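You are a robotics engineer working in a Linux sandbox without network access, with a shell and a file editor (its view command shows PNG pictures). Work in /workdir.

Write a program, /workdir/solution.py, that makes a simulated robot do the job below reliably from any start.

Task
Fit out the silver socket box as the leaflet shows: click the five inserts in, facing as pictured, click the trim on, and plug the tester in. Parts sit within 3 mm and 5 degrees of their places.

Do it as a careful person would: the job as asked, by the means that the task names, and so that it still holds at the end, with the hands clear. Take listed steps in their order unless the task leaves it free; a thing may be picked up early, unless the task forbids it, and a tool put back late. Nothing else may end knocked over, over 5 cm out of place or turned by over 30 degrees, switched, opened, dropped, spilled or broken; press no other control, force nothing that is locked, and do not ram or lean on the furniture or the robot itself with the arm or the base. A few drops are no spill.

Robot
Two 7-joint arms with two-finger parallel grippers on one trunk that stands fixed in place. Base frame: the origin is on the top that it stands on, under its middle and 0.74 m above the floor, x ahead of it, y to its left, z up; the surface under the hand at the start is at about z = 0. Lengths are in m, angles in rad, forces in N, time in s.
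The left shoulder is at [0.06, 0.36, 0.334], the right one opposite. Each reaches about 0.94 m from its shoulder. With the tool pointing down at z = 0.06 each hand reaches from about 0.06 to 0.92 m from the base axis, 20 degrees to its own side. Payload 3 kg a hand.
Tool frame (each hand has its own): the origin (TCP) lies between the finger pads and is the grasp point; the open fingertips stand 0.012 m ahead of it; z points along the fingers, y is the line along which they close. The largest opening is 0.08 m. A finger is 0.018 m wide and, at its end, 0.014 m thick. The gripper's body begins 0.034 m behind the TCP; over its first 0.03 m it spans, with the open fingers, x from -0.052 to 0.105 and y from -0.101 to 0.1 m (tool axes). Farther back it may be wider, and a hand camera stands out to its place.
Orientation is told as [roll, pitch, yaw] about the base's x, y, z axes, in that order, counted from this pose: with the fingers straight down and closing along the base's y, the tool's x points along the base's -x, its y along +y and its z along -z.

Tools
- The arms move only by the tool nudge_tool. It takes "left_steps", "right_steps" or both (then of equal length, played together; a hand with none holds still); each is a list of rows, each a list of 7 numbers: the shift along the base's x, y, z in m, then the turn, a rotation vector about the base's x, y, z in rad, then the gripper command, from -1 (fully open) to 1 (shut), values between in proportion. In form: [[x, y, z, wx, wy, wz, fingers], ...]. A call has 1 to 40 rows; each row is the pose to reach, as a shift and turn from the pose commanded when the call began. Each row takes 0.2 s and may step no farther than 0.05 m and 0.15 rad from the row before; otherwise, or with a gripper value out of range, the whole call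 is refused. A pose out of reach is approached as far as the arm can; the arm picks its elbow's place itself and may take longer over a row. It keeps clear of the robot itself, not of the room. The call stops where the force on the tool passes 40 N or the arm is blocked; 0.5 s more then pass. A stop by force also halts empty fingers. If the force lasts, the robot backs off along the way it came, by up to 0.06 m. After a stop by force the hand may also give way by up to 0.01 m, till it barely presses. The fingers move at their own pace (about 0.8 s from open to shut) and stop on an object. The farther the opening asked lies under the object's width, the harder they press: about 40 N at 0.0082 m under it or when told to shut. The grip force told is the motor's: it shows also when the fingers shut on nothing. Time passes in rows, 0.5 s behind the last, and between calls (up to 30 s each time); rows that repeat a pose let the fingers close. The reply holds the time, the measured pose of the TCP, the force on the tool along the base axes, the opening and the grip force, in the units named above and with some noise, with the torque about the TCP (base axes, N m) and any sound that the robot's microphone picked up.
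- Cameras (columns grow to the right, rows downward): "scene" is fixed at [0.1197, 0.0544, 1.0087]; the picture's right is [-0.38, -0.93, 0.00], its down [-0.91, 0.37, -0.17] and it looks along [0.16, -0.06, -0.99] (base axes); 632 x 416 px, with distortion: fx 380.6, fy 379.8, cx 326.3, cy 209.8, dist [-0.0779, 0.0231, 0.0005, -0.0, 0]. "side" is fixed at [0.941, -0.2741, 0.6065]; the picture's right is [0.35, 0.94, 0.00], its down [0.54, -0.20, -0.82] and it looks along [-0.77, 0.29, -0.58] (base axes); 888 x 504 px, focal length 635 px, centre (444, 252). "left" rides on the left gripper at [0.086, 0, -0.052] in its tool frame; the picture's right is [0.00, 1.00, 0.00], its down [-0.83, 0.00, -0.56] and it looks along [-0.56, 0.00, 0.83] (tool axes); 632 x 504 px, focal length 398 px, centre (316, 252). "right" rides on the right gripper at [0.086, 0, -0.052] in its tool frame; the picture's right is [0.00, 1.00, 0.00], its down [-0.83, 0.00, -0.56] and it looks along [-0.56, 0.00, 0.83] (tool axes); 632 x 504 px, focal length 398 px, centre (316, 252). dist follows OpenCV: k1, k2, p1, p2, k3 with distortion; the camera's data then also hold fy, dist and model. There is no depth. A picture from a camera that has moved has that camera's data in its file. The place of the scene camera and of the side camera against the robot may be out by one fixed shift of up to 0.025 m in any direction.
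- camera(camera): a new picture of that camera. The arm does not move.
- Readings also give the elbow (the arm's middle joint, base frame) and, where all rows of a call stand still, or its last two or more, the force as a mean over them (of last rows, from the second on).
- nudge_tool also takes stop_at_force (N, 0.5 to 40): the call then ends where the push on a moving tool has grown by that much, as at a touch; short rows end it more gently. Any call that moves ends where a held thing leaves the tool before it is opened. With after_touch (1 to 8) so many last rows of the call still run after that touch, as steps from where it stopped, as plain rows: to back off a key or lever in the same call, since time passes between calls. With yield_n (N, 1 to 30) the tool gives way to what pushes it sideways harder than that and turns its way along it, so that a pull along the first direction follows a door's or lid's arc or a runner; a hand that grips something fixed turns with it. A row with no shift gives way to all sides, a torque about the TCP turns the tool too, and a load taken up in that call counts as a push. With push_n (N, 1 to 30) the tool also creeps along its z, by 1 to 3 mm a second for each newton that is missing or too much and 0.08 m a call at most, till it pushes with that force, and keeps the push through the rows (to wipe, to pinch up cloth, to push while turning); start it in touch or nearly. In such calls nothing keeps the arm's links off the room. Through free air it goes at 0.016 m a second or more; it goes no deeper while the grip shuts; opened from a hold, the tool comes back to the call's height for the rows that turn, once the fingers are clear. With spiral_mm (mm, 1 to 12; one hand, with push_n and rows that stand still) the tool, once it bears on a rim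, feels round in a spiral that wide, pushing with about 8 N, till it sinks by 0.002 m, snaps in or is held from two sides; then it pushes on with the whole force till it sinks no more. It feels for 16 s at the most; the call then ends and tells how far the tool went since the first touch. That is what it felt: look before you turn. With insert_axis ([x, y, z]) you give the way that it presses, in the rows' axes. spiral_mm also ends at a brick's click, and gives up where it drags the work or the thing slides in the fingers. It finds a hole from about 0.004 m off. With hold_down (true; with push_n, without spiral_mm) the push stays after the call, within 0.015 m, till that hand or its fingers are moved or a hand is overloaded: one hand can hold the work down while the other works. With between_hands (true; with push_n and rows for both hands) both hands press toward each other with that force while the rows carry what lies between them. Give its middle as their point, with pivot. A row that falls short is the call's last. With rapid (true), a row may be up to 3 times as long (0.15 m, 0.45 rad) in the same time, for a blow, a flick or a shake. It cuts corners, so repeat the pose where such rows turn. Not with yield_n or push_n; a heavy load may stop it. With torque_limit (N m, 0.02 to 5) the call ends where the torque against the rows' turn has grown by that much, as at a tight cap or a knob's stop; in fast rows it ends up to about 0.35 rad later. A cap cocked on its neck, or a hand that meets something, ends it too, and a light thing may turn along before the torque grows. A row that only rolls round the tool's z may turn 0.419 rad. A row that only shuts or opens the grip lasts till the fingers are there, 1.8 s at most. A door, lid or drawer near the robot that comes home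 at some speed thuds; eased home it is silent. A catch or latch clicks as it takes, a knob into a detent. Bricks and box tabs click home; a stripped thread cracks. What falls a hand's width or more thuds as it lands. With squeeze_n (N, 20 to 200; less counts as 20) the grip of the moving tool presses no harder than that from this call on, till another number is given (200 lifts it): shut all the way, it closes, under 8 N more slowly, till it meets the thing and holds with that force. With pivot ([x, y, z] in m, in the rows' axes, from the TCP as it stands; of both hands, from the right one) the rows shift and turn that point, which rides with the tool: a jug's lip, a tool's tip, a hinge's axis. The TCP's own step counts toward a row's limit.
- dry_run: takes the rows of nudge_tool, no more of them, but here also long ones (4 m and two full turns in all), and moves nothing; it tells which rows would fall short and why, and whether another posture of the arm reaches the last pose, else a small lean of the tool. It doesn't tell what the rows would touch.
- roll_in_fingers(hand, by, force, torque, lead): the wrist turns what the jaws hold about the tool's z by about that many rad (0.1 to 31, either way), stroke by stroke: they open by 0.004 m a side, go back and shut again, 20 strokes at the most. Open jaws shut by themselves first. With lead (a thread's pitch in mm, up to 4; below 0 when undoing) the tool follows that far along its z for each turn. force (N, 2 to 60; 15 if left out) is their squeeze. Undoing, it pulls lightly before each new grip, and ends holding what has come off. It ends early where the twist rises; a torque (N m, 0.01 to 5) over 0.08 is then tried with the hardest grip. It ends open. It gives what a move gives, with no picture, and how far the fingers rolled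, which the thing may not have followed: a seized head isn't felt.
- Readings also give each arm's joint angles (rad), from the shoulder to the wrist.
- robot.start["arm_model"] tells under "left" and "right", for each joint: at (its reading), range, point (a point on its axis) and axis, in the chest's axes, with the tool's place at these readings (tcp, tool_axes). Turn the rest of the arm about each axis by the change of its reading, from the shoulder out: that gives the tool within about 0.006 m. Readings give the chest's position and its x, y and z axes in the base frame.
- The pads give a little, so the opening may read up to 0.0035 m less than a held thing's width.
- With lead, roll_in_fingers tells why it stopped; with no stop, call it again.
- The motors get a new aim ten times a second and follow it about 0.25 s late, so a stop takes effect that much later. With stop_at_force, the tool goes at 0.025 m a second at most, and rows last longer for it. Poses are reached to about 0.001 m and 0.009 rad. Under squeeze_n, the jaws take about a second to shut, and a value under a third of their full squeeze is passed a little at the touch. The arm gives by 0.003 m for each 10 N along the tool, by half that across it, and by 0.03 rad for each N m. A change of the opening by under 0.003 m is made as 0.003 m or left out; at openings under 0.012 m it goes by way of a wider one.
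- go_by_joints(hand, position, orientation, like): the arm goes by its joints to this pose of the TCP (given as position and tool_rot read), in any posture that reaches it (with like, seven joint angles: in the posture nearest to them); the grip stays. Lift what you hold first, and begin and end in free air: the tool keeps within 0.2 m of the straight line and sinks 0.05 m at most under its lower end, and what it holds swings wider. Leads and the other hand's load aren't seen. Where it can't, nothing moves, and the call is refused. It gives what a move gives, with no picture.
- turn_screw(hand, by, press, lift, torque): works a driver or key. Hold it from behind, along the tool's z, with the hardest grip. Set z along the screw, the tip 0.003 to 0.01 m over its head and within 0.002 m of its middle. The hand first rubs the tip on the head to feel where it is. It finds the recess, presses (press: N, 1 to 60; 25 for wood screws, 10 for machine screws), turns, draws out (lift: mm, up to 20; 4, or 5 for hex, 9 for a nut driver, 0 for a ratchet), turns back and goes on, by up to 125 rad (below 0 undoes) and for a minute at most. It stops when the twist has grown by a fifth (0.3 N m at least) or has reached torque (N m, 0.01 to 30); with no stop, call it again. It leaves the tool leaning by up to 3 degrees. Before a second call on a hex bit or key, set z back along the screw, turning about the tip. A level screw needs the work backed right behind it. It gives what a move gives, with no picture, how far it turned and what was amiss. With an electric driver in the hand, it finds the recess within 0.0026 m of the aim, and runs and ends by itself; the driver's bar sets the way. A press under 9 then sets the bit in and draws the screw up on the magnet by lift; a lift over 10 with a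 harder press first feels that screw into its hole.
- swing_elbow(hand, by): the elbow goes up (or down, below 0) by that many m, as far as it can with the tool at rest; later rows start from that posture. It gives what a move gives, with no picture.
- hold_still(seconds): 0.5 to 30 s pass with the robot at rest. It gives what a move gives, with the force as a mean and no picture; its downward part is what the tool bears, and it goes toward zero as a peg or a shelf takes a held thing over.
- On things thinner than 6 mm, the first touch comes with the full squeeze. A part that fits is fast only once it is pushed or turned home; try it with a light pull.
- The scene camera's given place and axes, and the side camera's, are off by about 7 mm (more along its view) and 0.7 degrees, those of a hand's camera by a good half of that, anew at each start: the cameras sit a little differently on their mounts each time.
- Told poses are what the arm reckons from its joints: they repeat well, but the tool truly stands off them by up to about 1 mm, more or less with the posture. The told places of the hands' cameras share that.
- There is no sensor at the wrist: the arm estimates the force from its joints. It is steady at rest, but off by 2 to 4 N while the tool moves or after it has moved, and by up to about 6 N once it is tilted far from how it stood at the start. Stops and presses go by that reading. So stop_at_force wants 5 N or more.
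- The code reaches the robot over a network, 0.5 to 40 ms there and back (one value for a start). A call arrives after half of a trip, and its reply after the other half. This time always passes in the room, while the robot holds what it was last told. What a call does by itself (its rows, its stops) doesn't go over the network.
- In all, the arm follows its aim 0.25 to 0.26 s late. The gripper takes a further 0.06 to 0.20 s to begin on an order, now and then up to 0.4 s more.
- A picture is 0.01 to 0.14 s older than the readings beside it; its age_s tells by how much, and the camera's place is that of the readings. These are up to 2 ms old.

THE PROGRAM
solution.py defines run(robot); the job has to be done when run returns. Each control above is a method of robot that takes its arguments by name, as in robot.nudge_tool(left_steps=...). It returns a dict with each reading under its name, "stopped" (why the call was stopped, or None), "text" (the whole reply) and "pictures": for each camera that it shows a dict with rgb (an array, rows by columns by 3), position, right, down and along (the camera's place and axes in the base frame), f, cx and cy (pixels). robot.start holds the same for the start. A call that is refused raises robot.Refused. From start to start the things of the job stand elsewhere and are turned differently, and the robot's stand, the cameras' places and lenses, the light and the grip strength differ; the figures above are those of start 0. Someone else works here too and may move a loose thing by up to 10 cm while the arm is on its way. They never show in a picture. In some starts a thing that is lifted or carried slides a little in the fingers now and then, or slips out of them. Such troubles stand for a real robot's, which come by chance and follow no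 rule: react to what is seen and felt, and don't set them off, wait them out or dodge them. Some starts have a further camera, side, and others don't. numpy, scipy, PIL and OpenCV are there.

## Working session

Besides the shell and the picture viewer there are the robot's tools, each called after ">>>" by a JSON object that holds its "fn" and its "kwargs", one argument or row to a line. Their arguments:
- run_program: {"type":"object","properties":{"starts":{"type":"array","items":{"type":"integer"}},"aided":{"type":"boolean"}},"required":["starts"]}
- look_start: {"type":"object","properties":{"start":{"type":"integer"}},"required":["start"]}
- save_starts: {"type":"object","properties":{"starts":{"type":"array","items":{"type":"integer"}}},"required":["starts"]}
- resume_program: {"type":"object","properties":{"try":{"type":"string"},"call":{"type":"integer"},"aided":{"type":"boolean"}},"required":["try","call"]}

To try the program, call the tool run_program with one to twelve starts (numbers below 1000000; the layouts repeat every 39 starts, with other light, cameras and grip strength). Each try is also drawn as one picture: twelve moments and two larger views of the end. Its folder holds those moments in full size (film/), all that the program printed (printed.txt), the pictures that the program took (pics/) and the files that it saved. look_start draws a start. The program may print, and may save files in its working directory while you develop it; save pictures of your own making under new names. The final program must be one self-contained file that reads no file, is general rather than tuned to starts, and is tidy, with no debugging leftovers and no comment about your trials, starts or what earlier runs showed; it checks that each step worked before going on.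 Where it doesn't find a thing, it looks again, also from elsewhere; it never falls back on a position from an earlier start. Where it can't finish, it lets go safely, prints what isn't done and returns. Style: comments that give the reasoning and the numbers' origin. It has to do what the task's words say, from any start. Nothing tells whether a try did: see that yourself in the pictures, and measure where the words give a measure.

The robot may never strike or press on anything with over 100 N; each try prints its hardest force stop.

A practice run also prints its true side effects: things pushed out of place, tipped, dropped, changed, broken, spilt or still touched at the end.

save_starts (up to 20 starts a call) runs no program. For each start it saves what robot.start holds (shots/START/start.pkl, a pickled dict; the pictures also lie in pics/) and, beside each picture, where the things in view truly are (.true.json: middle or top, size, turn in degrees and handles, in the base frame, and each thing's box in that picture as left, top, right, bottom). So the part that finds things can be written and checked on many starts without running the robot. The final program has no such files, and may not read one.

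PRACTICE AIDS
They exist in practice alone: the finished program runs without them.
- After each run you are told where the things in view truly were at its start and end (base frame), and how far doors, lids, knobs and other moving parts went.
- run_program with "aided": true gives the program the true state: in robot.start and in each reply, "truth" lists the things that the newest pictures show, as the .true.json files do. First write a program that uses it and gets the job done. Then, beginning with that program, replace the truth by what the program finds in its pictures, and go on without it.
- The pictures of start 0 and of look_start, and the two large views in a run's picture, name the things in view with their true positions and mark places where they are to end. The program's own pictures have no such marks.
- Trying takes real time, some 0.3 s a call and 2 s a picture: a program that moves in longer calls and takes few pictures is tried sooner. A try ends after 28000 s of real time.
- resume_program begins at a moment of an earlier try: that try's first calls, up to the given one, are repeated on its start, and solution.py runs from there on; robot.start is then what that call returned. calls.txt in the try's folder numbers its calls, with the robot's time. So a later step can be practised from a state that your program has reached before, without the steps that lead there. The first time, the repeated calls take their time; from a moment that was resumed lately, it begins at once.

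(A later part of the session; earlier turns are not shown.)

```bash
cd /workdir; cat dev/parts/c_vision.py
```

```text
# ------------------------------------------------------------------------------------- sight

Fit = namedtuple("Fit", "score pose")
NOTHING = Fit(0.0, None)
# How far a fit may leave its first guess: shifts, then turns.
LEVEL = np.array([0.02, 0.02, 0.4 * MM, 0.2 * DEG, 0.2 * DEG, 0.5])
RESTING = np.array([0.02, 0.02, 0.05 * MM, 0.05 * DEG, 0.05 * DEG, 0.5])
LOOSE = np.array([0.02, 0.02, 0.01, 0.2, 0.2, 0.5])
FIXED = np.array([MM, MM, 0.5 * MM, 0.002, 0.002, 0.004])
GUIDED = np.array([0.2 * MM, 0.2 * MM, 5 * MM, 0.0002, 0.0002, 0.002])
SLIDING = np.array([5 * MM, MM, 5 * MM, 0.001, 0.0005, 0.001])    # these two along the tool's axes
SWINGING = np.array([5 * MM, MM, 5 * MM, 0.001, 0.2, 0.001])


def ramp(value, zero, one):
    return np.clip((value - zero) / (one - zero), 0, 1)


def best_of(fits):
    return max(fits, key=lambda fit: fit.score, default=NOTHING)


def told_pose(picture):
    axes = np.array([picture["right"], picture["down"], picture["along"]]).T
    return pose_at(picture["position"], turn(turn_vector(axes)))


class Camera:
    """A hand camera: its told pose on the tool, its error on its mount, its colour for the bench."""

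    def __init__(self, on_tool):
        self.on_tool, self.mount, self.grey = on_tool, np.eye(4), None


class View:
    """One picture of a hand camera, with its colours given as shares of the bench's."""

    def __init__(self, picture, camera, gap):
        rgb = picture["rgb"].astype(np.float32)
        if camera.grey is None:
            camera.grey = np.median(rgb.reshape(-1, 3), axis=0)
        self.camera, self.rgb, self.f = camera, rgb / camera.grey, picture["f"]
        # The told centre counts from the corner of the first pixel, an array from its middle.
        self.centre = np.array([picture["cx"], picture["cy"]]) - 0.5
        self.size = np.array(rgb.shape[1::-1])
        self.gap = gap
        self.place(told_pose(picture))
        self.likeness = self._likeness(cv2.GaussianBlur(self.rgb, (0, 0), 1))

    def place(self, told):
        """Set where the picture was taken, and with that the tool and the fingers that it shows."""
        self.told, self.tool = told, told @ inverse(self.camera.on_tool)
        self.fingers = [(self.tool @ pose_at(sign * self.gap / 2 * Y, np.diag([sign, sign, 1])),
                         np.multiply(low, MM), np.multiply(high, MM)) for sign in (1, -1)
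                        for low, high in (((-10.5, -1, -8), (10.5, 16, 13.5)),
                                          ((-12, 5, -45), (12, 27, -6)))]

    @staticmethod
    def _likeness(rgb):
        """For each colour, how well each pixel agrees with it (0 to 1)."""
        hue, saturation, value = cv2.split(cv2.cvtColor(rgb, cv2.COLOR_RGB2HSV))
        maps = {name: ramp(np.abs((hue - middle + 180) % 360 - 180), 1.5 * width, width)
                * ramp(saturation, full - 0.18, full) * ramp(saturation * value, 0.06, 0.14)
                for name, (middle, width, full) in HUES.items()}
        maps["wood"] *= ramp(saturation, 0.68, 0.55)
        maps["light"] = ramp(value, 0.9, 1.25) * ramp(saturation, 0.4, 0.25)
        maps["dark"] = ramp(value, 0.85, 0.6) * ramp(saturation * value, 0.3, 0.18)
        maps["any"] = np.ones_like(value)
        return np.array([maps[name] for name in COLOURS], np.float32)

    @property
    def pose(self):
        return self.told @ self.camera.mount

    @property
    def eye(self):
        return self.pose[:3, 3]

    def project(self, points):
        local = (points - self.eye) @ self.pose[:3, :3]
        return self.centre + self.f * local[..., :2] / np.maximum(local[..., 2:], MM)

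    def shows(self, points, cuboids=()):
        pixels = self.project(points)
        inside = ((pixels > 4) & (pixels < self.size - 5)).all(-1)
        return inside & ~Solids([*self.fingers, *cuboids]).hide(points, self.eye)

    @staticmethod
    def sample(image, pixels):
        flat = np.clip(pixels, -9, 9999).astype(np.float32).reshape(len(pixels), -1, 2)
        values = cv2.remap(image, flat, None, cv2.INTER_LINEAR, borderMode=cv2.BORDER_REPLICATE)
        return values.reshape(pixels.shape[:-1] + image.shape[2:])


def edges_of(shape, pose, eye):
    """The edge samples that face the eye, in the base frame; "other" points across the edge."""
    own_eye = transform(inverse(pose), eye[None])[0]
    edges = shape.edges.copy()
    sight = unit(own_eye - edges["point"])
    first, second = (edges["face"] * sight).sum(1), (edges["other"] * sight).sum(1)
    outline = edges["kind"] == OUTLINE
    across = unit(np.cross(edges["along"], sight))
    outward = edges["other"] + outline[:, None] * edges["face"]
    edges["other"] = across * np.sign((across * outward).sum(1, keepdims=True))
    edges["point"] += edges["radius"][:, None] * edges["other"]
    edges = edges[np.where(outline, first * second < 0, first > 0.15)]
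    edges = edges[~Solids(shape.placed(np.eye(4), -1.3 * MM)).hide(edges["point"], own_eye)]
    edges["point"] = transform(pose, edges["point"])
    for key in ("along", "other"):
        edges[key] = edges[key] @ pose[:3, :3].T
    return edges


def patches_of(shape, pose, eye):
    """The colour samples that face the eye, and the share of area that each stands for."""
    own_eye = transform(inverse(pose), eye[None])[0]
    weight = (shape.patches["face"] * unit(own_eye - shape.patches["point"])).sum(1)
    keep = weight > 0.15
    keep[keep] = ~Solids(shape.placed(np.eye(4), -0.3 * MM)).hide(shape.patches["point"][keep],
                                                                  own_eye)
    patches = shape.patches[keep]
    patches["point"] = transform(pose, patches["point"])
    return patches, weight[keep]


Match = namedtuple("Match", "edges gradient miss trust")


def match(view, shape, pose, others, reach):
    """Look across each expected edge, up to reach pixels, for the edge in the picture.

    Gives for each sample the pixels that it moves per metre, how many pixels away the picture's
    edge lies, and how clear that is (0 to 1)."""
    edges = edges_of(shape, pose, view.eye)
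    edges = edges[view.shows(edges["point"], others)]
    if not len(edges):
        return Match(edges, np.zeros((0, 3)), np.zeros(0), np.zeros(0))
    pixels = view.project(edges["point"])
    flow = (view.project(edges["point"][:, None] + 1e-5 * np.eye(3)) - pixels[:, None]) / 1e-5
    along = unit((edges["along"][..., None] * flow).sum(1))
    across = along[:, ::-1] * [1, -1]
    across *= np.sign(((edges["other"][..., None] * flow).sum(1) * across).sum(1, keepdims=True))
    steps = np.arange(-np.ceil(reach) - 3, np.ceil(reach) + 3.1, 0.5)
    strips = (pixels[:, None, None] + steps[:, None, None] * across[:, None, None]
              + np.arange(-1.5, 2)[:, None] * along[:, None, None])
    profile = cv2.GaussianBlur(view.sample(view.rgb, strips).mean(2), (11, 1), 1.4)
    slopes = np.gradient(profile, 0.5, axis=1)
    drop = -(slopes * MIXES[edges["colour"]][:, None]).sum(2)
    response = np.where((edges["kind"] == STROKE)[:, None], np.gradient(drop, 0.5, axis=1),
                        np.where((edges["colour"] == ANY)[:, None],
                                 np.sqrt((slopes ** 2).mean(2)), drop))
    before, here, after = response[:, 4:-6], response[:, 5:-5], response[:, 6:-4]
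    steps = steps[5:-5]
    peaks = np.where((here >= before) & (here > after), np.maximum(here, 0), 0)
    pick = np.arange(len(edges)), (peaks * np.exp(-1.5 * (steps / reach) ** 2)).argmax(1)
    bend = np.minimum(before[pick] - 2 * here[pick] + after[pick], -1e-9)
    miss = steps[pick[1]] + np.clip(0.25 * (before[pick] - after[pick]) / bend, -0.5, 0.5)
    # The cameras' grain makes slopes of up to about 0.01 a pixel.
    return Match(edges, (flow * across[:, None]).sum(2), miss, ramp(peaks[pick], 0.01, 0.035))


def equations(found, centre, reach):
    """Weighted rows that tie a small shift, and turn about the centre, to the edges' misses."""
    weight = np.sqrt(found.trust) / (1 + (found.miss / (0.5 * reach)) ** 2)
    rows = np.c_[found.gradient, np.cross(found.edges["point"] - centre, found.gradient)]
    return rows * weight[:, None], found.miss * weight


def reaches(view, pose, doubt):
    """Ever shorter search widths, in pixels, for a pose that may be out by doubt."""
    first = doubt * view.f / np.linalg.norm(pose[:3, 3] - view.eye)
    return np.r_[np.geomspace(max(first, 3), 2, 5), 2]


def refine(views, shape, guess, others=(), slack=LEVEL, axes=np.eye(3), doubt=3 * MM):
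    """Gauss-Newton fit of the pose to the edges; slack is given along the axes."""
    pose, prior = guess, np.kron(np.eye(2), axes.T) / slack[:, None]
    for widths in zip(*[reaches(view, guess, doubt) for view in views]):
        parts = [equations(match(view, shape, pose, others, reach), pose[:3, 3], reach)
                 for view, reach in zip(views, widths)]
        rows, wanted = map(np.concatenate, zip((prior, prior @ offset(pose, guess)), *parts))
        pose = stepped(pose, np.linalg.solve(rows.T @ rows, rows.T @ wanted))
    return Fit(agreement(views, shape, pose, others), pose)


def colour_agreement(views, shape, pose, others):
    """How well the colours agree (0 to 1), and the largest share of the thing that a view shows."""
    total = count = share = 0.0
    for view in views:
        patches, weight = patches_of(shape, pose, view.eye)
        shown = weight * view.shows(patches["point"], others)
        columns, rows = np.clip(view.project(patches["point"]).round(), 0, view.size - 1).T
        total += shown @ view.likeness[patches["colour"], rows.astype(int), columns.astype(int)]
        count += shown.sum()
        share = max(share, shown.sum() / max(weight.sum(), 1e-9))
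    return total / max(count, 1e-9), share


def agreement(views, shape, pose, others=(), error=0.6 * MM):
    """How well outline, details and colours agree with the pictures (0 to 1)."""
    hits, detail = [], []
    for view in views:
        # Shape and pose are allowed the error, and the picture's edges about a pixel.
        tolerance = np.hypot(0.9, error * view.f / np.linalg.norm(pose[:3, 3] - view.eye))
        found = match(view, shape, pose, others, 2 * tolerance)
        hits.append(found.trust * np.exp(-0.5 * (found.miss / tolerance) ** 2))
        detail.append(found.edges["detail"])
    hits, detail = np.concatenate(hits), np.concatenate(detail)
    colours, share = colour_agreement(views, shape, pose, others)
    weight = 1.0 + detail
    return hits @ weight / (weight.sum() + 2) * np.sqrt(colours) * ramp(share, 0.1, 0.4)


def turns_with(ups, step, span=360):
    """Axes for a thing that has one of the ups on top, for every heading."""
    tips = [Rotation.align_vectors([Z], [up])[0].as_matrix() for up in ups]
    return [turn(yaw * DEG * Z) @ tip for tip in tips for yaw in np.arange(0, span, step)]


def search(view, shape, turns, place, radius, cell, others=(), floor=0.0):
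    """Slide the shape, in each of the turns, over a plan view about the place; best first."""
    poses = [shape.resting(place, axes, floor) for axes in turns]
    level = transform(poses[0], shape.corners())[:, 2].max()
    if view.eye[2] < level + 0.04:
        return []       # from so low there is no plan view
    slide = int(radius / cell)
    spread = int((np.linalg.norm(shape.corners(), axis=1).max() + 0.035) / cell)
    span = np.arange(-slide - spread, slide + spread + 1) * cell
    points = grid(place[0] + span, place[1] + span, [level])
    pixels = view.project(points).reshape(len(span), len(span), 2)
    shown = view.shows(points, others).reshape(len(span), len(span))
    plan = view.sample(cv2.GaussianBlur(view.rgb, (0, 0), 0.8), pixels)
    # Sixteen maps a colour for its edges by direction, and one for the colour itself. What is
    # hidden speaks neither for nor against a pose.
    maps = np.zeros((len(COLOURS), 17) + shown.shape, np.float32)
    for colour in {*shape.edges["colour"], *shape.patches["colour"]}:
        slopes = np.array(np.gradient(plan @ MIXES[colour]))
        steepness = np.hypot(*slopes) + 1e-6
        for k in range(16):
            drop = -(np.cos(k * np.pi / 8) * slopes[0] + np.sin(k * np.pi / 8) * slopes[1])
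            drop = np.abs(drop) if colour == ANY else drop
            maps[colour, k] = cv2.blur(ramp(drop, 0.02, 0.07) * (drop / steepness) ** 4, (2, 2))
        maps[colour, 16] = view.sample(view.likeness[colour], pixels)
    maps[..., ~shown] = 0.3
    windows = np.lib.stride_tricks.sliding_window_view(maps, (2 * slide + 1,) * 2, axis=(2, 3))
    eye = view.eye

    def on_plan(points):
        return eye[:2] + (points - eye)[:, :2] * (level - eye[2]) / (points - eye)[:, 2:]

    def cells(points):
        found = np.round((on_plan(points) - place[:2]) / cell).astype(int)
        return tuple(np.clip(found + spread, 0, 2 * spread).T)

    fits = []
    for pose in poses:
        edges, (patches, weight) = edges_of(shape, pose, eye), patches_of(shape, pose, eye)
        if not len(edges) or not len(patches):
            continue
        at = on_plan(edges["point"])
        across = (on_plan(edges["point"] + 1e-4 * edges["along"]) - at)[:, ::-1] * [1, -1]
        outward = on_plan(edges["point"] + 1e-4 * edges["other"]) - at
        across *= np.sign((across * outward).sum(1, keepdims=True))
        way = np.round(np.arctan2(across[:, 1], across[:, 0]) * 8 / np.pi).astype(int) % 16
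        total = windows[(edges["colour"], way, *cells(edges["point"]))].mean(0)
        total = total + np.tensordot((weight / weight.sum()).astype(np.float32),
                                     windows[(patches["colour"], 16, *cells(patches["point"]))], 1)
        best = np.array(np.unravel_index(total.argmax(), total.shape))
        fits.append(Fit(total.max() / 2, shifted(pose, np.r_[(best - slide) * cell, 0])))
    return sorted(fits, key=lambda fit: -fit.score)


def distinct(fits, count):
    kept = []
    for fit in fits:
        if not any(near(fit.pose, other.pose, 0.01, 22 * DEG) for other in kept):
            kept.append(fit)
            if len(kept) == count:
                break
    return kept


def spots(view, colour, others, least, level):
    """Places on the bench where a part-sized area has more of the colour than its surroundings."""
    xs, ys = np.arange(-0.08, 0.75, 4 * MM), np.arange(-0.72, 0.72, 4 * MM)
    points = grid(xs, ys, [level]).reshape(len(xs), len(ys), 3)
    pixels = view.project(points)
    plan = view.sample(view.likeness[COLOURS.index(colour)], pixels)
    if colour == "light":
        # Under a lamp the bench is as light as a white part is elsewhere, but over a wider area.
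        light = view.sample(cv2.blur(view.rgb, (3, 3)), pixels).min(2) + 0.01
        bench = np.maximum(cv2.morphologyEx(light, cv2.MORPH_OPEN, np.ones((19, 19))), 0.6)
        plan = ramp(light / bench, 1.15, 1.6)
    plan[plan > 0] *= view.shows(points[plan > 0], others)
    plan = cv2.blur(plan, (9, 9)) - 0.6 * cv2.blur(plan, (25, 25))
    places = []
    while plan.max() > least and len(places) < 3:
        i, j = np.unravel_index(plan.argmax(), plan.shape)
        places.append(points[i, j])
        plan[max(i - 10, 0):i + 11, max(j - 10, 0):j + 11] = 0
    return places


def best_twin(views, shape, fit, others, slack):
    """Try the poses that look nearly the same: quarter turns or, for long things, a bar's width along."""
    upright = np.eye(3)[np.abs(fit.pose[2, :3]).argmax()]
    axis = upright if shape is SHAPES["tester"] else Z
    changes = [pose_at(axes=turn(k * DEG * axis)) for k in (90, 180, 270)]
    if shape in (SHAPES["trim"], SHAPES["box"]):
        changes = [pose_at(x * MM * X) for x in (-6, 6)]
    fits = [fit] + [refine(views, shape, fit.pose @ change, others, slack) for change in changes]
    # Pins that would stick in another thing are hidden by it, so no picture speaks against them.
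    buried = [np.mean(Solids(others).distance(transform(pose, shape.corners())) < -4 * MM)
              for _, pose in fits]
    return fits[np.argmax([score for score, _ in fits] + 0.02 * np.eye(len(fits))[0] - buried)]


def find_resting(view, shape, place, others, ups, floor=0.0):
    fits = search(view, shape, turns_with(ups, 10), place, 0.03, 1.5 * MM, others, floor)
    fit = best_of(refine([view], shape, f.pose, others) for f in distinct(fits, 3))
    return best_twin([view], shape, fit, others, LEVEL) if fit.score > 0.3 else fit


def find_tumbled(view, shape, place, others, floor=0.0):
    """For a thing that leans on something: any of 60 evenly spread own directions may be up."""
    heights, angles = np.linspace(-1, 1, 60), np.arange(60) * np.pi * (3 - np.sqrt(5))
    ups = np.c_[np.sqrt(1 - heights ** 2)[:, None] * np.c_[np.cos(angles), np.sin(angles)], heights]
    turns = turns_with([*shape.ups, *ups], 15)
    fits = search(view, shape, turns, place, 0.027, 1.8 * MM, others, floor)
    fits = [refine([view], shape, f.pose, others, LOOSE, doubt=5 * MM) for f in distinct(fits, 16)]
    if not fits:
        return NOTHING
    fit = refine([view], shape, best_of(fits).pose, others, LOOSE)
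    return best_twin([view], shape, fit, others, LOOSE)


def find_long(views, shape, turns, others=(), floor=0.0):
    """Search the whole work area for the box or the trim."""
    return best_of(best_twin([view], shape, refine([view], shape, fit.pose, others, doubt=6 * MM),
                             others, LEVEL) for view in views
                   for fit in search(view, shape, turns, (0.33, 0), 0.33, 3 * MM, others, floor)[:3])


def find_leaflet(views):
    """The pose of the middle of the leaflet's foot, by where its print shows as dark blots."""
    blots = []
    for view in views:
        grey = np.log(view.rgb.mean(2) + 0.05)
        paper = cv2.morphologyEx(cv2.blur(grey, (3, 3)), cv2.MORPH_CLOSE, np.ones((35, 35)))
        ink = ramp(paper - grey, 0.25, 0.6).astype(np.float32)
        blots.append(cv2.GaussianBlur(ink, (0, 0), 5) - cv2.GaussianBlur(ink, (0, 0), 16))

    def best(trials):
        points = INK @ (turn(trials[:, 2:] * Z) @ FACING).swapaxes(1, 2)
        points = (points + trials[:, None] * [1, 1, 0]).swapaxes(0, 1)
        total = count = 0
        for view, blot in zip(views, blots):
            shown = np.array([view.shows(row) for row in points])
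            total = total + (view.sample(blot, view.project(points)) * shown).sum(0)
            count = count + shown.sum(0)
        score = total / (count + 10)
        return score.max(), trials[score.argmax()]

    _, trial = best(grid(np.arange(0.38, 0.68, 0.01), np.arange(-0.4, 0.44, 0.01),
                         np.arange(-20, 21, 4) * DEG))
    for step in (3 * MM, MM):
        score, trial = best(trial + grid(*[np.arange(-4, 5)] * 3) * [step, step, 4 * step])
    return Fit(score, pose_at([*trial[:2], 0], turn(trial[2] * Z) @ FACING))


def find_about(view, shape, guess, others=(), slack=LEVEL):
    """Fit a thing whose turn is known, and its place to within 2 cm."""
    floor = transform(guess, shape.corners())[:, 2].min()
    fits = search(view, shape, [guess[:3, :3]], guess[:3, 3], 0.02, 1.5 * MM, others, floor)
    return refine([view], shape, fits[0].pose if fits else guess, others, slack)


def refit(view, shape, pose, others):
    """Fit a thing anew where it was; it is taken to lie level unless it clearly leans."""
    fit = best_twin([view], shape, refine([view], shape, pose, others, LOOSE), others, LOOSE)
    up = fit.pose[:3, :3] @ np.round(fit.pose[2, :3])
    if abs(up[2] - 1) > 1 - np.cos(3 * DEG):
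        return fit
    level = pose_at(fit.pose[:3, 3], turn(np.cross(up, Z)) @ fit.pose[:3, :3])
    flat = refine([view], shape, level, others, np.r_[LOOSE[:3], LEVEL[3:]])
    # Distance shows worst. If a known floor is near, the thing is slid onto it along the sight.
    sight = flat.pose[:3, 3] - view.eye
    for floor in (0, REST_TOP) if shape is SHAPES["trim"] else (0,):
        height = transform(flat.pose, shape.corners())[:, 2].min() - floor
        if (-5 * MM if floor else -0.02) < height < 5 * MM and unit(sight)[2] < -0.3:
            flat = refine([view], shape, shifted(flat.pose, -sight * height / sight[2]), others, RESTING)
            if height < 0:
                return flat
    return flat if flat.score > fit.score - 0.06 else fit


def find_seated(view, shape, guesses, others):
    """Fit a part in a seat, which only lets it stand proud, unless it clearly lies otherwise.

    Joints and mirrorings about a seated part blur its edges, hence the larger error allowed."""
    def best(fits):
        return best_of(Fit(agreement([view], shape, pose, others, 1.2 * MM), pose) for _, pose in fits)

    guided = best(refine([view], shape, guess, others, GUIDED) for guess in guesses)
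    free = best(refit(view, shape, guess, others) for guess in guesses)
    if free.score < guided.score + 0.03:
        return guided
    turned = not near(guided.pose, free.pose, 1, 45 * DEG)
    return free if turned or guided.score < min(free.score - 0.1, 0.72) else guided


def find_held(view, shape, hold, may_swing):
    """Fit a part between the pads, where it can slide along them and swing about their axis.

    One picture shows a swing poorly, so the part is taken to sit as it did unless a slide fits
    better, and to have swung only if that fits better still."""
    def rated(pose):
        return Fit(agreement([view], shape, pose, error=0.25 * MM), pose)

    def fit_from(pose, slack, doubt):
        return rated(refine([view], shape, pose, (), slack, view.tool[:3, :3], doubt).pose)

    def best(swings, slack):
        slides = 5 * MM * np.arange(-1, 2)
        trials = grid(slides, slides + 3 * MM, swings) if kept.score < 0.6 else ()
        guesses = [view.tool @ pose_at((x, 0, z), turn(swing * Y)) @ inverse(hold)
                   for x, z, swing in [(0, 0, 0), *trials]]
        fit = best_of([fit_from(kept.pose, slack, MM)]
                      + [fit_from(guess, slack, 3 * MM) for guess in guesses])
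        return best_of([fit, fit_from(fit.pose, slack, MM)])

    kept = rated(view.tool @ inverse(hold))
    fits = [kept, best([0], SLIDING),
            best((-0.3, -0.1, 0.1, 0.3), SWINGING) if may_swing else NOTHING]
    return fits[np.argmax([fit.score for fit in fits] - np.array([0, 0.02, 0.07]))]


def find(name, view, others, thorough):
    """Search a picture for a loose thing lying as usual or, if thorough, in any way."""
    shape, solids, fits = SHAPES[name], Solids(others), []
    if name == "trim":
        for floor in (0, 0.025, 0.04, 0.055) if thorough else (REST_TOP,):
            fit = find_long([view], shape, turns_with([Z], 2, 180), others, floor)
            fits += [refit(view, shape, fit.pose, others)] if fit.score else []
    elif not thorough or name == "stand":
        fits = [find_resting(view, shape, place, others, shape.ups[:1])
                for place in spots(view, shape.colour, others, 0.35, 0.03)]
    else:
        for (colour, least), floor in itertools.product(
                {"dark": 0.35, shape.colour: 0.08}.items(), (0, BOX_TOP)):
            fits += [find_tumbled(view, shape, place, others, floor)
                     for place in spots(view, colour, others, least, floor + 0.03)
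                     if not floor or solids.distance(place) < 0.045]
    return best_of(fit for fit in fits if fit.score and solids.distance(
        transform(fit.pose, shape.patches["point"])).mean() > 2 * MM)


def confirm(views, shape, pose, others):
    """Fit a doubtful find to close views from two sides; it scores as in the worse of them."""
    floor = max(transform(pose, shape.corners())[:, 2].min(), 0)
    guesses = [pose] + [refit(view, shape, pose, others).pose for view in views]
    if len(shape.ups) > 1:
        guesses += [find_tumbled(view, shape, pose[:3, 3], others, floor).pose for view in views]
    fit = best_of(refine(views, shape, guess, others, LOOSE) for guess in guesses
                  if views and guess is not None)
    scores = [agreement([view], shape, fit.pose, others) for view in views
              if colour_agreement([view], shape, fit.pose, others)[1] > 0.4]
    return Fit(min(scores, default=0), fit.pose)


def calibrate(views, box):
    """Fit the box's pose and the camera's error on its mount to views from several sides.

    The mount's error turns with the hand while the box stays, which tells the two apart."""
    camera, shape, guess = views[0].camera, SHAPES["box"], box
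    # The box is screwed flat to the bench, and seems to leave it only by the arm's own errors.
    # A hand camera is out by about 4 mm and 0.4 degrees.
    prior = np.diag(1 / np.r_[0.02, 0.02, 0.05 * MM, 0.3 * DEG, 0.3 * DEG, 0.1,
                              [4 * MM] * 3, [0.4 * DEG] * 3])
    seen = [find_about(view, shape, box, slack=LOOSE).pose for view in views]
    for reach in (3, 4, 3, 2, 2):
        parts = [(prior, prior @ np.r_[offset(box, guess), offset(camera.mount, np.eye(4))])]
        for view, pose in zip(views, seen):
            found = match(view, shape, pose, (), reach)
            rows, wanted = equations(found, pose[:3, 3], reach)
            own = equations(found, view.eye, reach)[0] @ np.kron(np.eye(2), view.told[:3, :3])
            parts.append((np.c_[rows, -own], wanted + rows @ offset(box, pose)))
        rows, wanted = map(np.concatenate, zip(*parts))
        step = np.linalg.solve(rows.T @ rows, rows.T @ wanted)
        box, camera.mount = stepped(box, step[:6]), stepped(camera.mount, step[6:])
        seen = [box] * len(views)
    return Fit(agreement(views, shape, box, error=MM), box)
```

```bash
cd /workdir; cat dev/parts/d_arm.py dev/parts/f_body.py
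```

```text
# -------------------------------------------------------------------------------------- arms

def balls(points, radius):
    points = np.reshape(points, (-1, 3))
    return np.c_[points, np.full(len(points), radius)]


# The gripper's body (0.2 m across, from 0.034 m behind the TCP) and its camera, as spheres.
PALM = np.vstack([
    balls(grid([-8, 8], np.linspace(-90, 90, 11), [-48]), 15),
    balls(grid([0], np.linspace(-76, 76, 7), [-70, -92]), 30),
    balls(grid([50, 74, 96], [-12, 12], [-52, -78]), 19)]) * MM


def finger_balls(gap):
    """Fingers are 18 mm wide, end 12 mm past the TCP 14 mm thick, and flare toward the palm."""
    one = np.vstack([balls(grid([-5.5, 0, 5.5], [3.5, 10.5], [8.5, 2, -4.5]), 4),
                     balls(grid([-5, 5], [13], [-13]), 6.5),
                     balls(grid([-5, 5], [19], [-23, -31]), 7)]) * MM
    one[:, 1] += gap / 2
    return np.vstack([one, one * [1, -1, 1, 1]])


def hand_balls(gap):
    return np.vstack([PALM, finger_balls(gap)])


def clearance(solids, poses, spheres):
    """Least distance to the solids of spheres that ride on each of the poses."""
    return (solids.distance(transform(poses, spheres[:, :3])) - spheres[:, 3]).min(-1)


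class Arm:
    """Kinematics and bulk of one arm. Methods take stacks of postures (n x 7)."""

    def __init__(self, model, chest):
        self.zero = np.array(model["at"])
        self.low, self.high = np.array(model["range"]).T
        self.points = transform(chest, np.array(model["point"]))
        self.axes = unit(np.array(model["axis"]) @ chest[:3, :3].T)
        self.tool = chest @ pose_at(model["tcp"],
                                    turn(turn_vector(np.array(model["tool_axes"]).T)))
        self.twists = np.zeros((7, 4, 4))
        self.twists[:, :3, :3] = np.cross(np.eye(3), self.axes[:, None])
        self.twists[:, :3, 3] = np.cross(self.points, self.axes)
        self.shoulder = shoulder = self.points[1]
        upper, elbow, wrist, flange = self.points[[2, 3, 4, 6]]
        # The links of this kind of arm are tubes of about 0.06 m radius; the forearm runs out
        # into a thinner bar 0.08 m to one side of the wrist, mirrored between the two arms.
        forearm = self.axes[4] * np.sign(self.axes[4] @ (wrist - elbow))
        back, aside = -self.tool[:3, 2], -np.sign(shoulder[1]) * self.axes[5]
        parts = [
            (0, 0.065, [shoulder + s * self.axes[1] for s in (-0.065, 0, 0.065)]),
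            (0, 0.065, [shoulder - 0.07 * Z]),
            (0, 0.048, [shoulder - s * Z for s in (0.13, 0.17, 0.21, 0.25)]),
            (1, 0.065, [shoulder + s * (upper - shoulder) for s in (0.3, 0.5, 0.7, 0.9)]),
            (2, 0.062, [elbow + s * self.axes[3] for s in (-0.055, 0, 0.055)]),
            (4, 0.06, [wrist - s * forearm for s in (0.32, 0.26, 0.2)]),
            (4, 0.036, [wrist - s * forearm + 0.075 * aside for s in (0.16, 0.11, 0.06)]),
            (4, 0.05, [wrist + s * aside for s in (0, 0.04, 0.08)]),
            (5, 0.048, [flange + s * back for s in (0.03, 0.07, 0.11, 0.15)])]
        self.link = np.array([link for link, _, points in parts for _ in points])
        self.spheres = np.vstack([balls(points, radius) for _, radius, points in parts])

    def frames(self, q):
        angle = (q - self.zero)[..., None, None]
        frames = (np.eye(4) + np.sin(angle) * self.twists
                  + (1 - np.cos(angle)) * (self.twists @ self.twists))
        for j in range(1, 7):
            frames[..., j, :, :] = frames[..., j - 1, :, :] @ frames[..., j, :, :]
        return frames

    def pose(self, q):
        return self.frames(q)[..., 6, :, :] @ self.tool

    def centres(self, q):
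        frames = self.frames(q)[..., self.link, :, :]
        return transform(frames, self.spheres[:, None, :3])[..., 0, :]

    def room(self, q):
        """The angle left to the nearest joint stop."""
        return np.minimum(q - self.low, self.high - q).min(-1)

    def _linearise(self, q, goals):
        frames = self.frames(q)
        tool = frames[:, 6] @ self.tool
        axes = (frames[..., :3, :3] @ self.axes[..., None])[..., 0]
        levers = tool[:, None, :3, 3] - transform(frames, self.points[:, None])[..., 0, :]
        columns = np.concatenate([np.cross(axes, levers), axes], -1)
        jacobian = columns.swapaxes(1, 2)
        error = np.c_[goals[:, :3, 3] - tool[:, :3, 3],
                      turn_vector(goals[:, :3, :3] @ tool[:, :3, :3].swapaxes(1, 2))]
        return jacobian, columns @ np.linalg.inv(jacobian @ columns + 1e-4 * np.eye(6)), error

    def solve(self, seeds, goals):
        """Postures for the goals, eased off the joint stops, and which of them get there."""
        q = seeds.copy()
        for round_ in range(36):
            jacobian, solver, error = self._linearise(q, goals)
            ease = (np.clip(q, self.low + 0.3, self.high - 0.3) - q)[..., None] * (round_ < 30)
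            step = (ease + solver @ (error[..., None] - jacobian @ ease))[..., 0]
            step /= np.maximum(1, np.abs(step).max(1, keepdims=True) / 0.4)
            q = np.clip(q + step, self.low, self.high)
        return q, np.abs(error).max(1) < MM

    def follow(self, q, paths, strict):
        """Postures along tool paths (n x k poses), and which paths can be followed.

        Like nudge_tool, it moves the joints by as little as it can. Near a singular posture they
        race all the same, which a strict test allows less than a lenient one."""
        q, postures, good = np.broadcast_to(q, (len(paths), 7)), [], np.ones(len(paths), bool)
        for goals in paths.swapaxes(0, 1):
            before = q
            for _ in range(2):
                _, solver, error = self._linearise(q, goals)
                q = q + np.clip((solver @ error[..., None])[..., 0], -0.5, 0.5)
            good &= (np.abs(error).max(1) < 0.03) & (self.room(q) > 0)
            good &= np.abs(q - before).max(1) < (0.45 if strict else 0.75)
            postures.append(q)
        return np.stack(postures, 1), good


def looking(target, distance, yaw=0.0, slant=0.0):
    """The tool pose whose camera looks at the target, slant away from straight down."""
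    axes = turn(yaw * Z) @ turn((np.arccos(CAMERA_ALONG[2]) - slant) * Y) @ DOWN
    return pose_at(target - axes @ (CAMERA_AT + distance * CAMERA_ALONG), axes)


# ------------------------------------------------------------------------------------ motion

OPEN = 0.08
UP = np.r_[Z, 0, 0, 0]      # as a row's shift and turn


class Trouble(Exception):
    """A step did not come off."""


class Body:
    """The robot's controls in terms of tool poses, and its newest readings."""

    def __init__(self, robot):
        self.robot, self.reading = robot, robot.start
        self.cameras = {
            hand: Camera(inverse(self.tool(hand)) @ told_pose(robot.start["pictures"][hand]))
            for hand in HANDS}
        self.asked_gap = {hand: OPEN for hand in HANDS}
        self.clicks = 0

    def tool(self, hand):
        axes = Rotation.from_euler("xyz", self.reading[hand + "_tool_rot"]).as_matrix()
        return pose_at(self.reading[hand + "_position"], axes @ DOWN)

    def joints(self, hand):
        return np.array(self.reading[hand + "_joint angles"])

    def gap(self, hand):
        return self.reading[hand + "_finger_gap"]

    def force(self, hand):
        return np.array(self.reading[hand + "_wrist_force"])

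    def picture(self, hand):
        picture = self.robot.camera(camera=hand)["pictures"][hand]
        return View(picture, self.cameras[hand], self.gap(hand))

    def _note(self, reply):
        self.reading = reply
        self.clicks += any(sound in str(reply.get("heard")) for sound in ("snap", "click"))
        return not reply["stopped"]

    def rows(self, hand, steps, **options):
        """Play shifts and turns from the commanded pose; whether they ran to their end."""
        fingers = float(np.clip(1 - 2 * self.asked_gap[hand] / OPEN, -1, 1))
        rows = [[*map(float, step), fingers] for step in steps]
        return self._note(self.robot.nudge_tool(**{hand + "_steps": rows}, **options))

    def move(self, hand, poses, pace=0.03, **options):
        """Go through the poses by at most pace a row; whether the last one was reached."""
        way = [self.tool(hand)]
        for pose in poses:
            step = offset(way[-1], pose)
            count = max(np.linalg.norm(step[:3]) / pace, np.linalg.norm(step[3:]) / 0.11)
            way += list(line(way[-1], step, int(count) + 1))
        while len(way) > 1:
            # A call takes 40 rows, and its turn has to stay under a half turn to be unambiguous.
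            steps = list(itertools.takewhile(lambda step: np.linalg.norm(step[3:]) < 2.9,
                                             (offset(self.tool(hand), pose) for pose in way[1:41])))
            way = way[len(steps):]
            if not (self.rows(hand, steps, **options) and near(self.tool(hand), way[0], 4 * MM, 2 * DEG)):
                return False
        return True

    def settle(self, hand, pose, points):
        """Correct the tool until points that ride on it are over their places for the pose.

        A move ends up to 1 mm and 0.009 rad off. The joints stick and then jump, so each
        correction takes only half of what is left."""
        for _ in range(6):
            miss = transform(pose, points) - transform(self.tool(hand), points)
            if self.reading["stopped"] or np.abs(miss[:, :2]).max() < 0.35 * MM:
                break
            self.rows(hand, [offset(self.tool(hand), pose) * [0.5, 0.5, 0, 0.5, 0.5, 0.5]])

    def lower(self, hand, height, force, pace=1.2 * MM):
        """Go straight down until the height or the force is reached."""
        tool = self.tool(hand)
        return self.move(hand, [shifted(tool, (height - tool[2, 3]) * Z)], pace, stop_at_force=force)

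    def wiggle(self, hand, shift):
        """Circle a part that hangs on its seat's rim while bearing down, so that it slips in.

        The arm's spring presses with 13 N at most and lets it sink by only 4 mm. The robot's own
        spiral would run on down a deep seat and strike the fingertips on the box."""
        share = np.linspace(0.05, 1, 20)
        radius, angle = 1.6 * MM * np.sin(np.pi * share), 6 * np.pi * share
        shifts = np.c_[radius * np.cos(angle), radius * np.sin(angle), -4 * MM * np.sqrt(share)]
        self.rows(hand, np.c_[shifts + shift, np.zeros((20, 3))])

    def withdraw(self, hand, distance):
        """Draw the tool back along its fingers; a jolt just before may stop the first tries."""
        pose = backed(self.tool(hand), distance)
        return any(self.move(hand, [pose], 0.01, stop_at_force=15) for _ in range(4))

    def set_gap(self, hand, gap):
        if abs(gap - self.asked_gap[hand]) > MM:
            self.asked_gap[hand] = gap
            # The fingers may start up to 0.6 s late: the repeated rows wait for them.
            self.rows(hand, np.zeros((3, 6)))

    def go(self, hand, tool, posture):
        try:
            return self._note(self.robot.go_by_joints(
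                hand=hand, position=tool[:3, 3].tolist(), like=posture.tolist(),
                orientation=Rotation.from_matrix(tool[:3, :3] @ DOWN).as_euler("xyz").tolist()))
        except self.robot.Refused:
            return False
```

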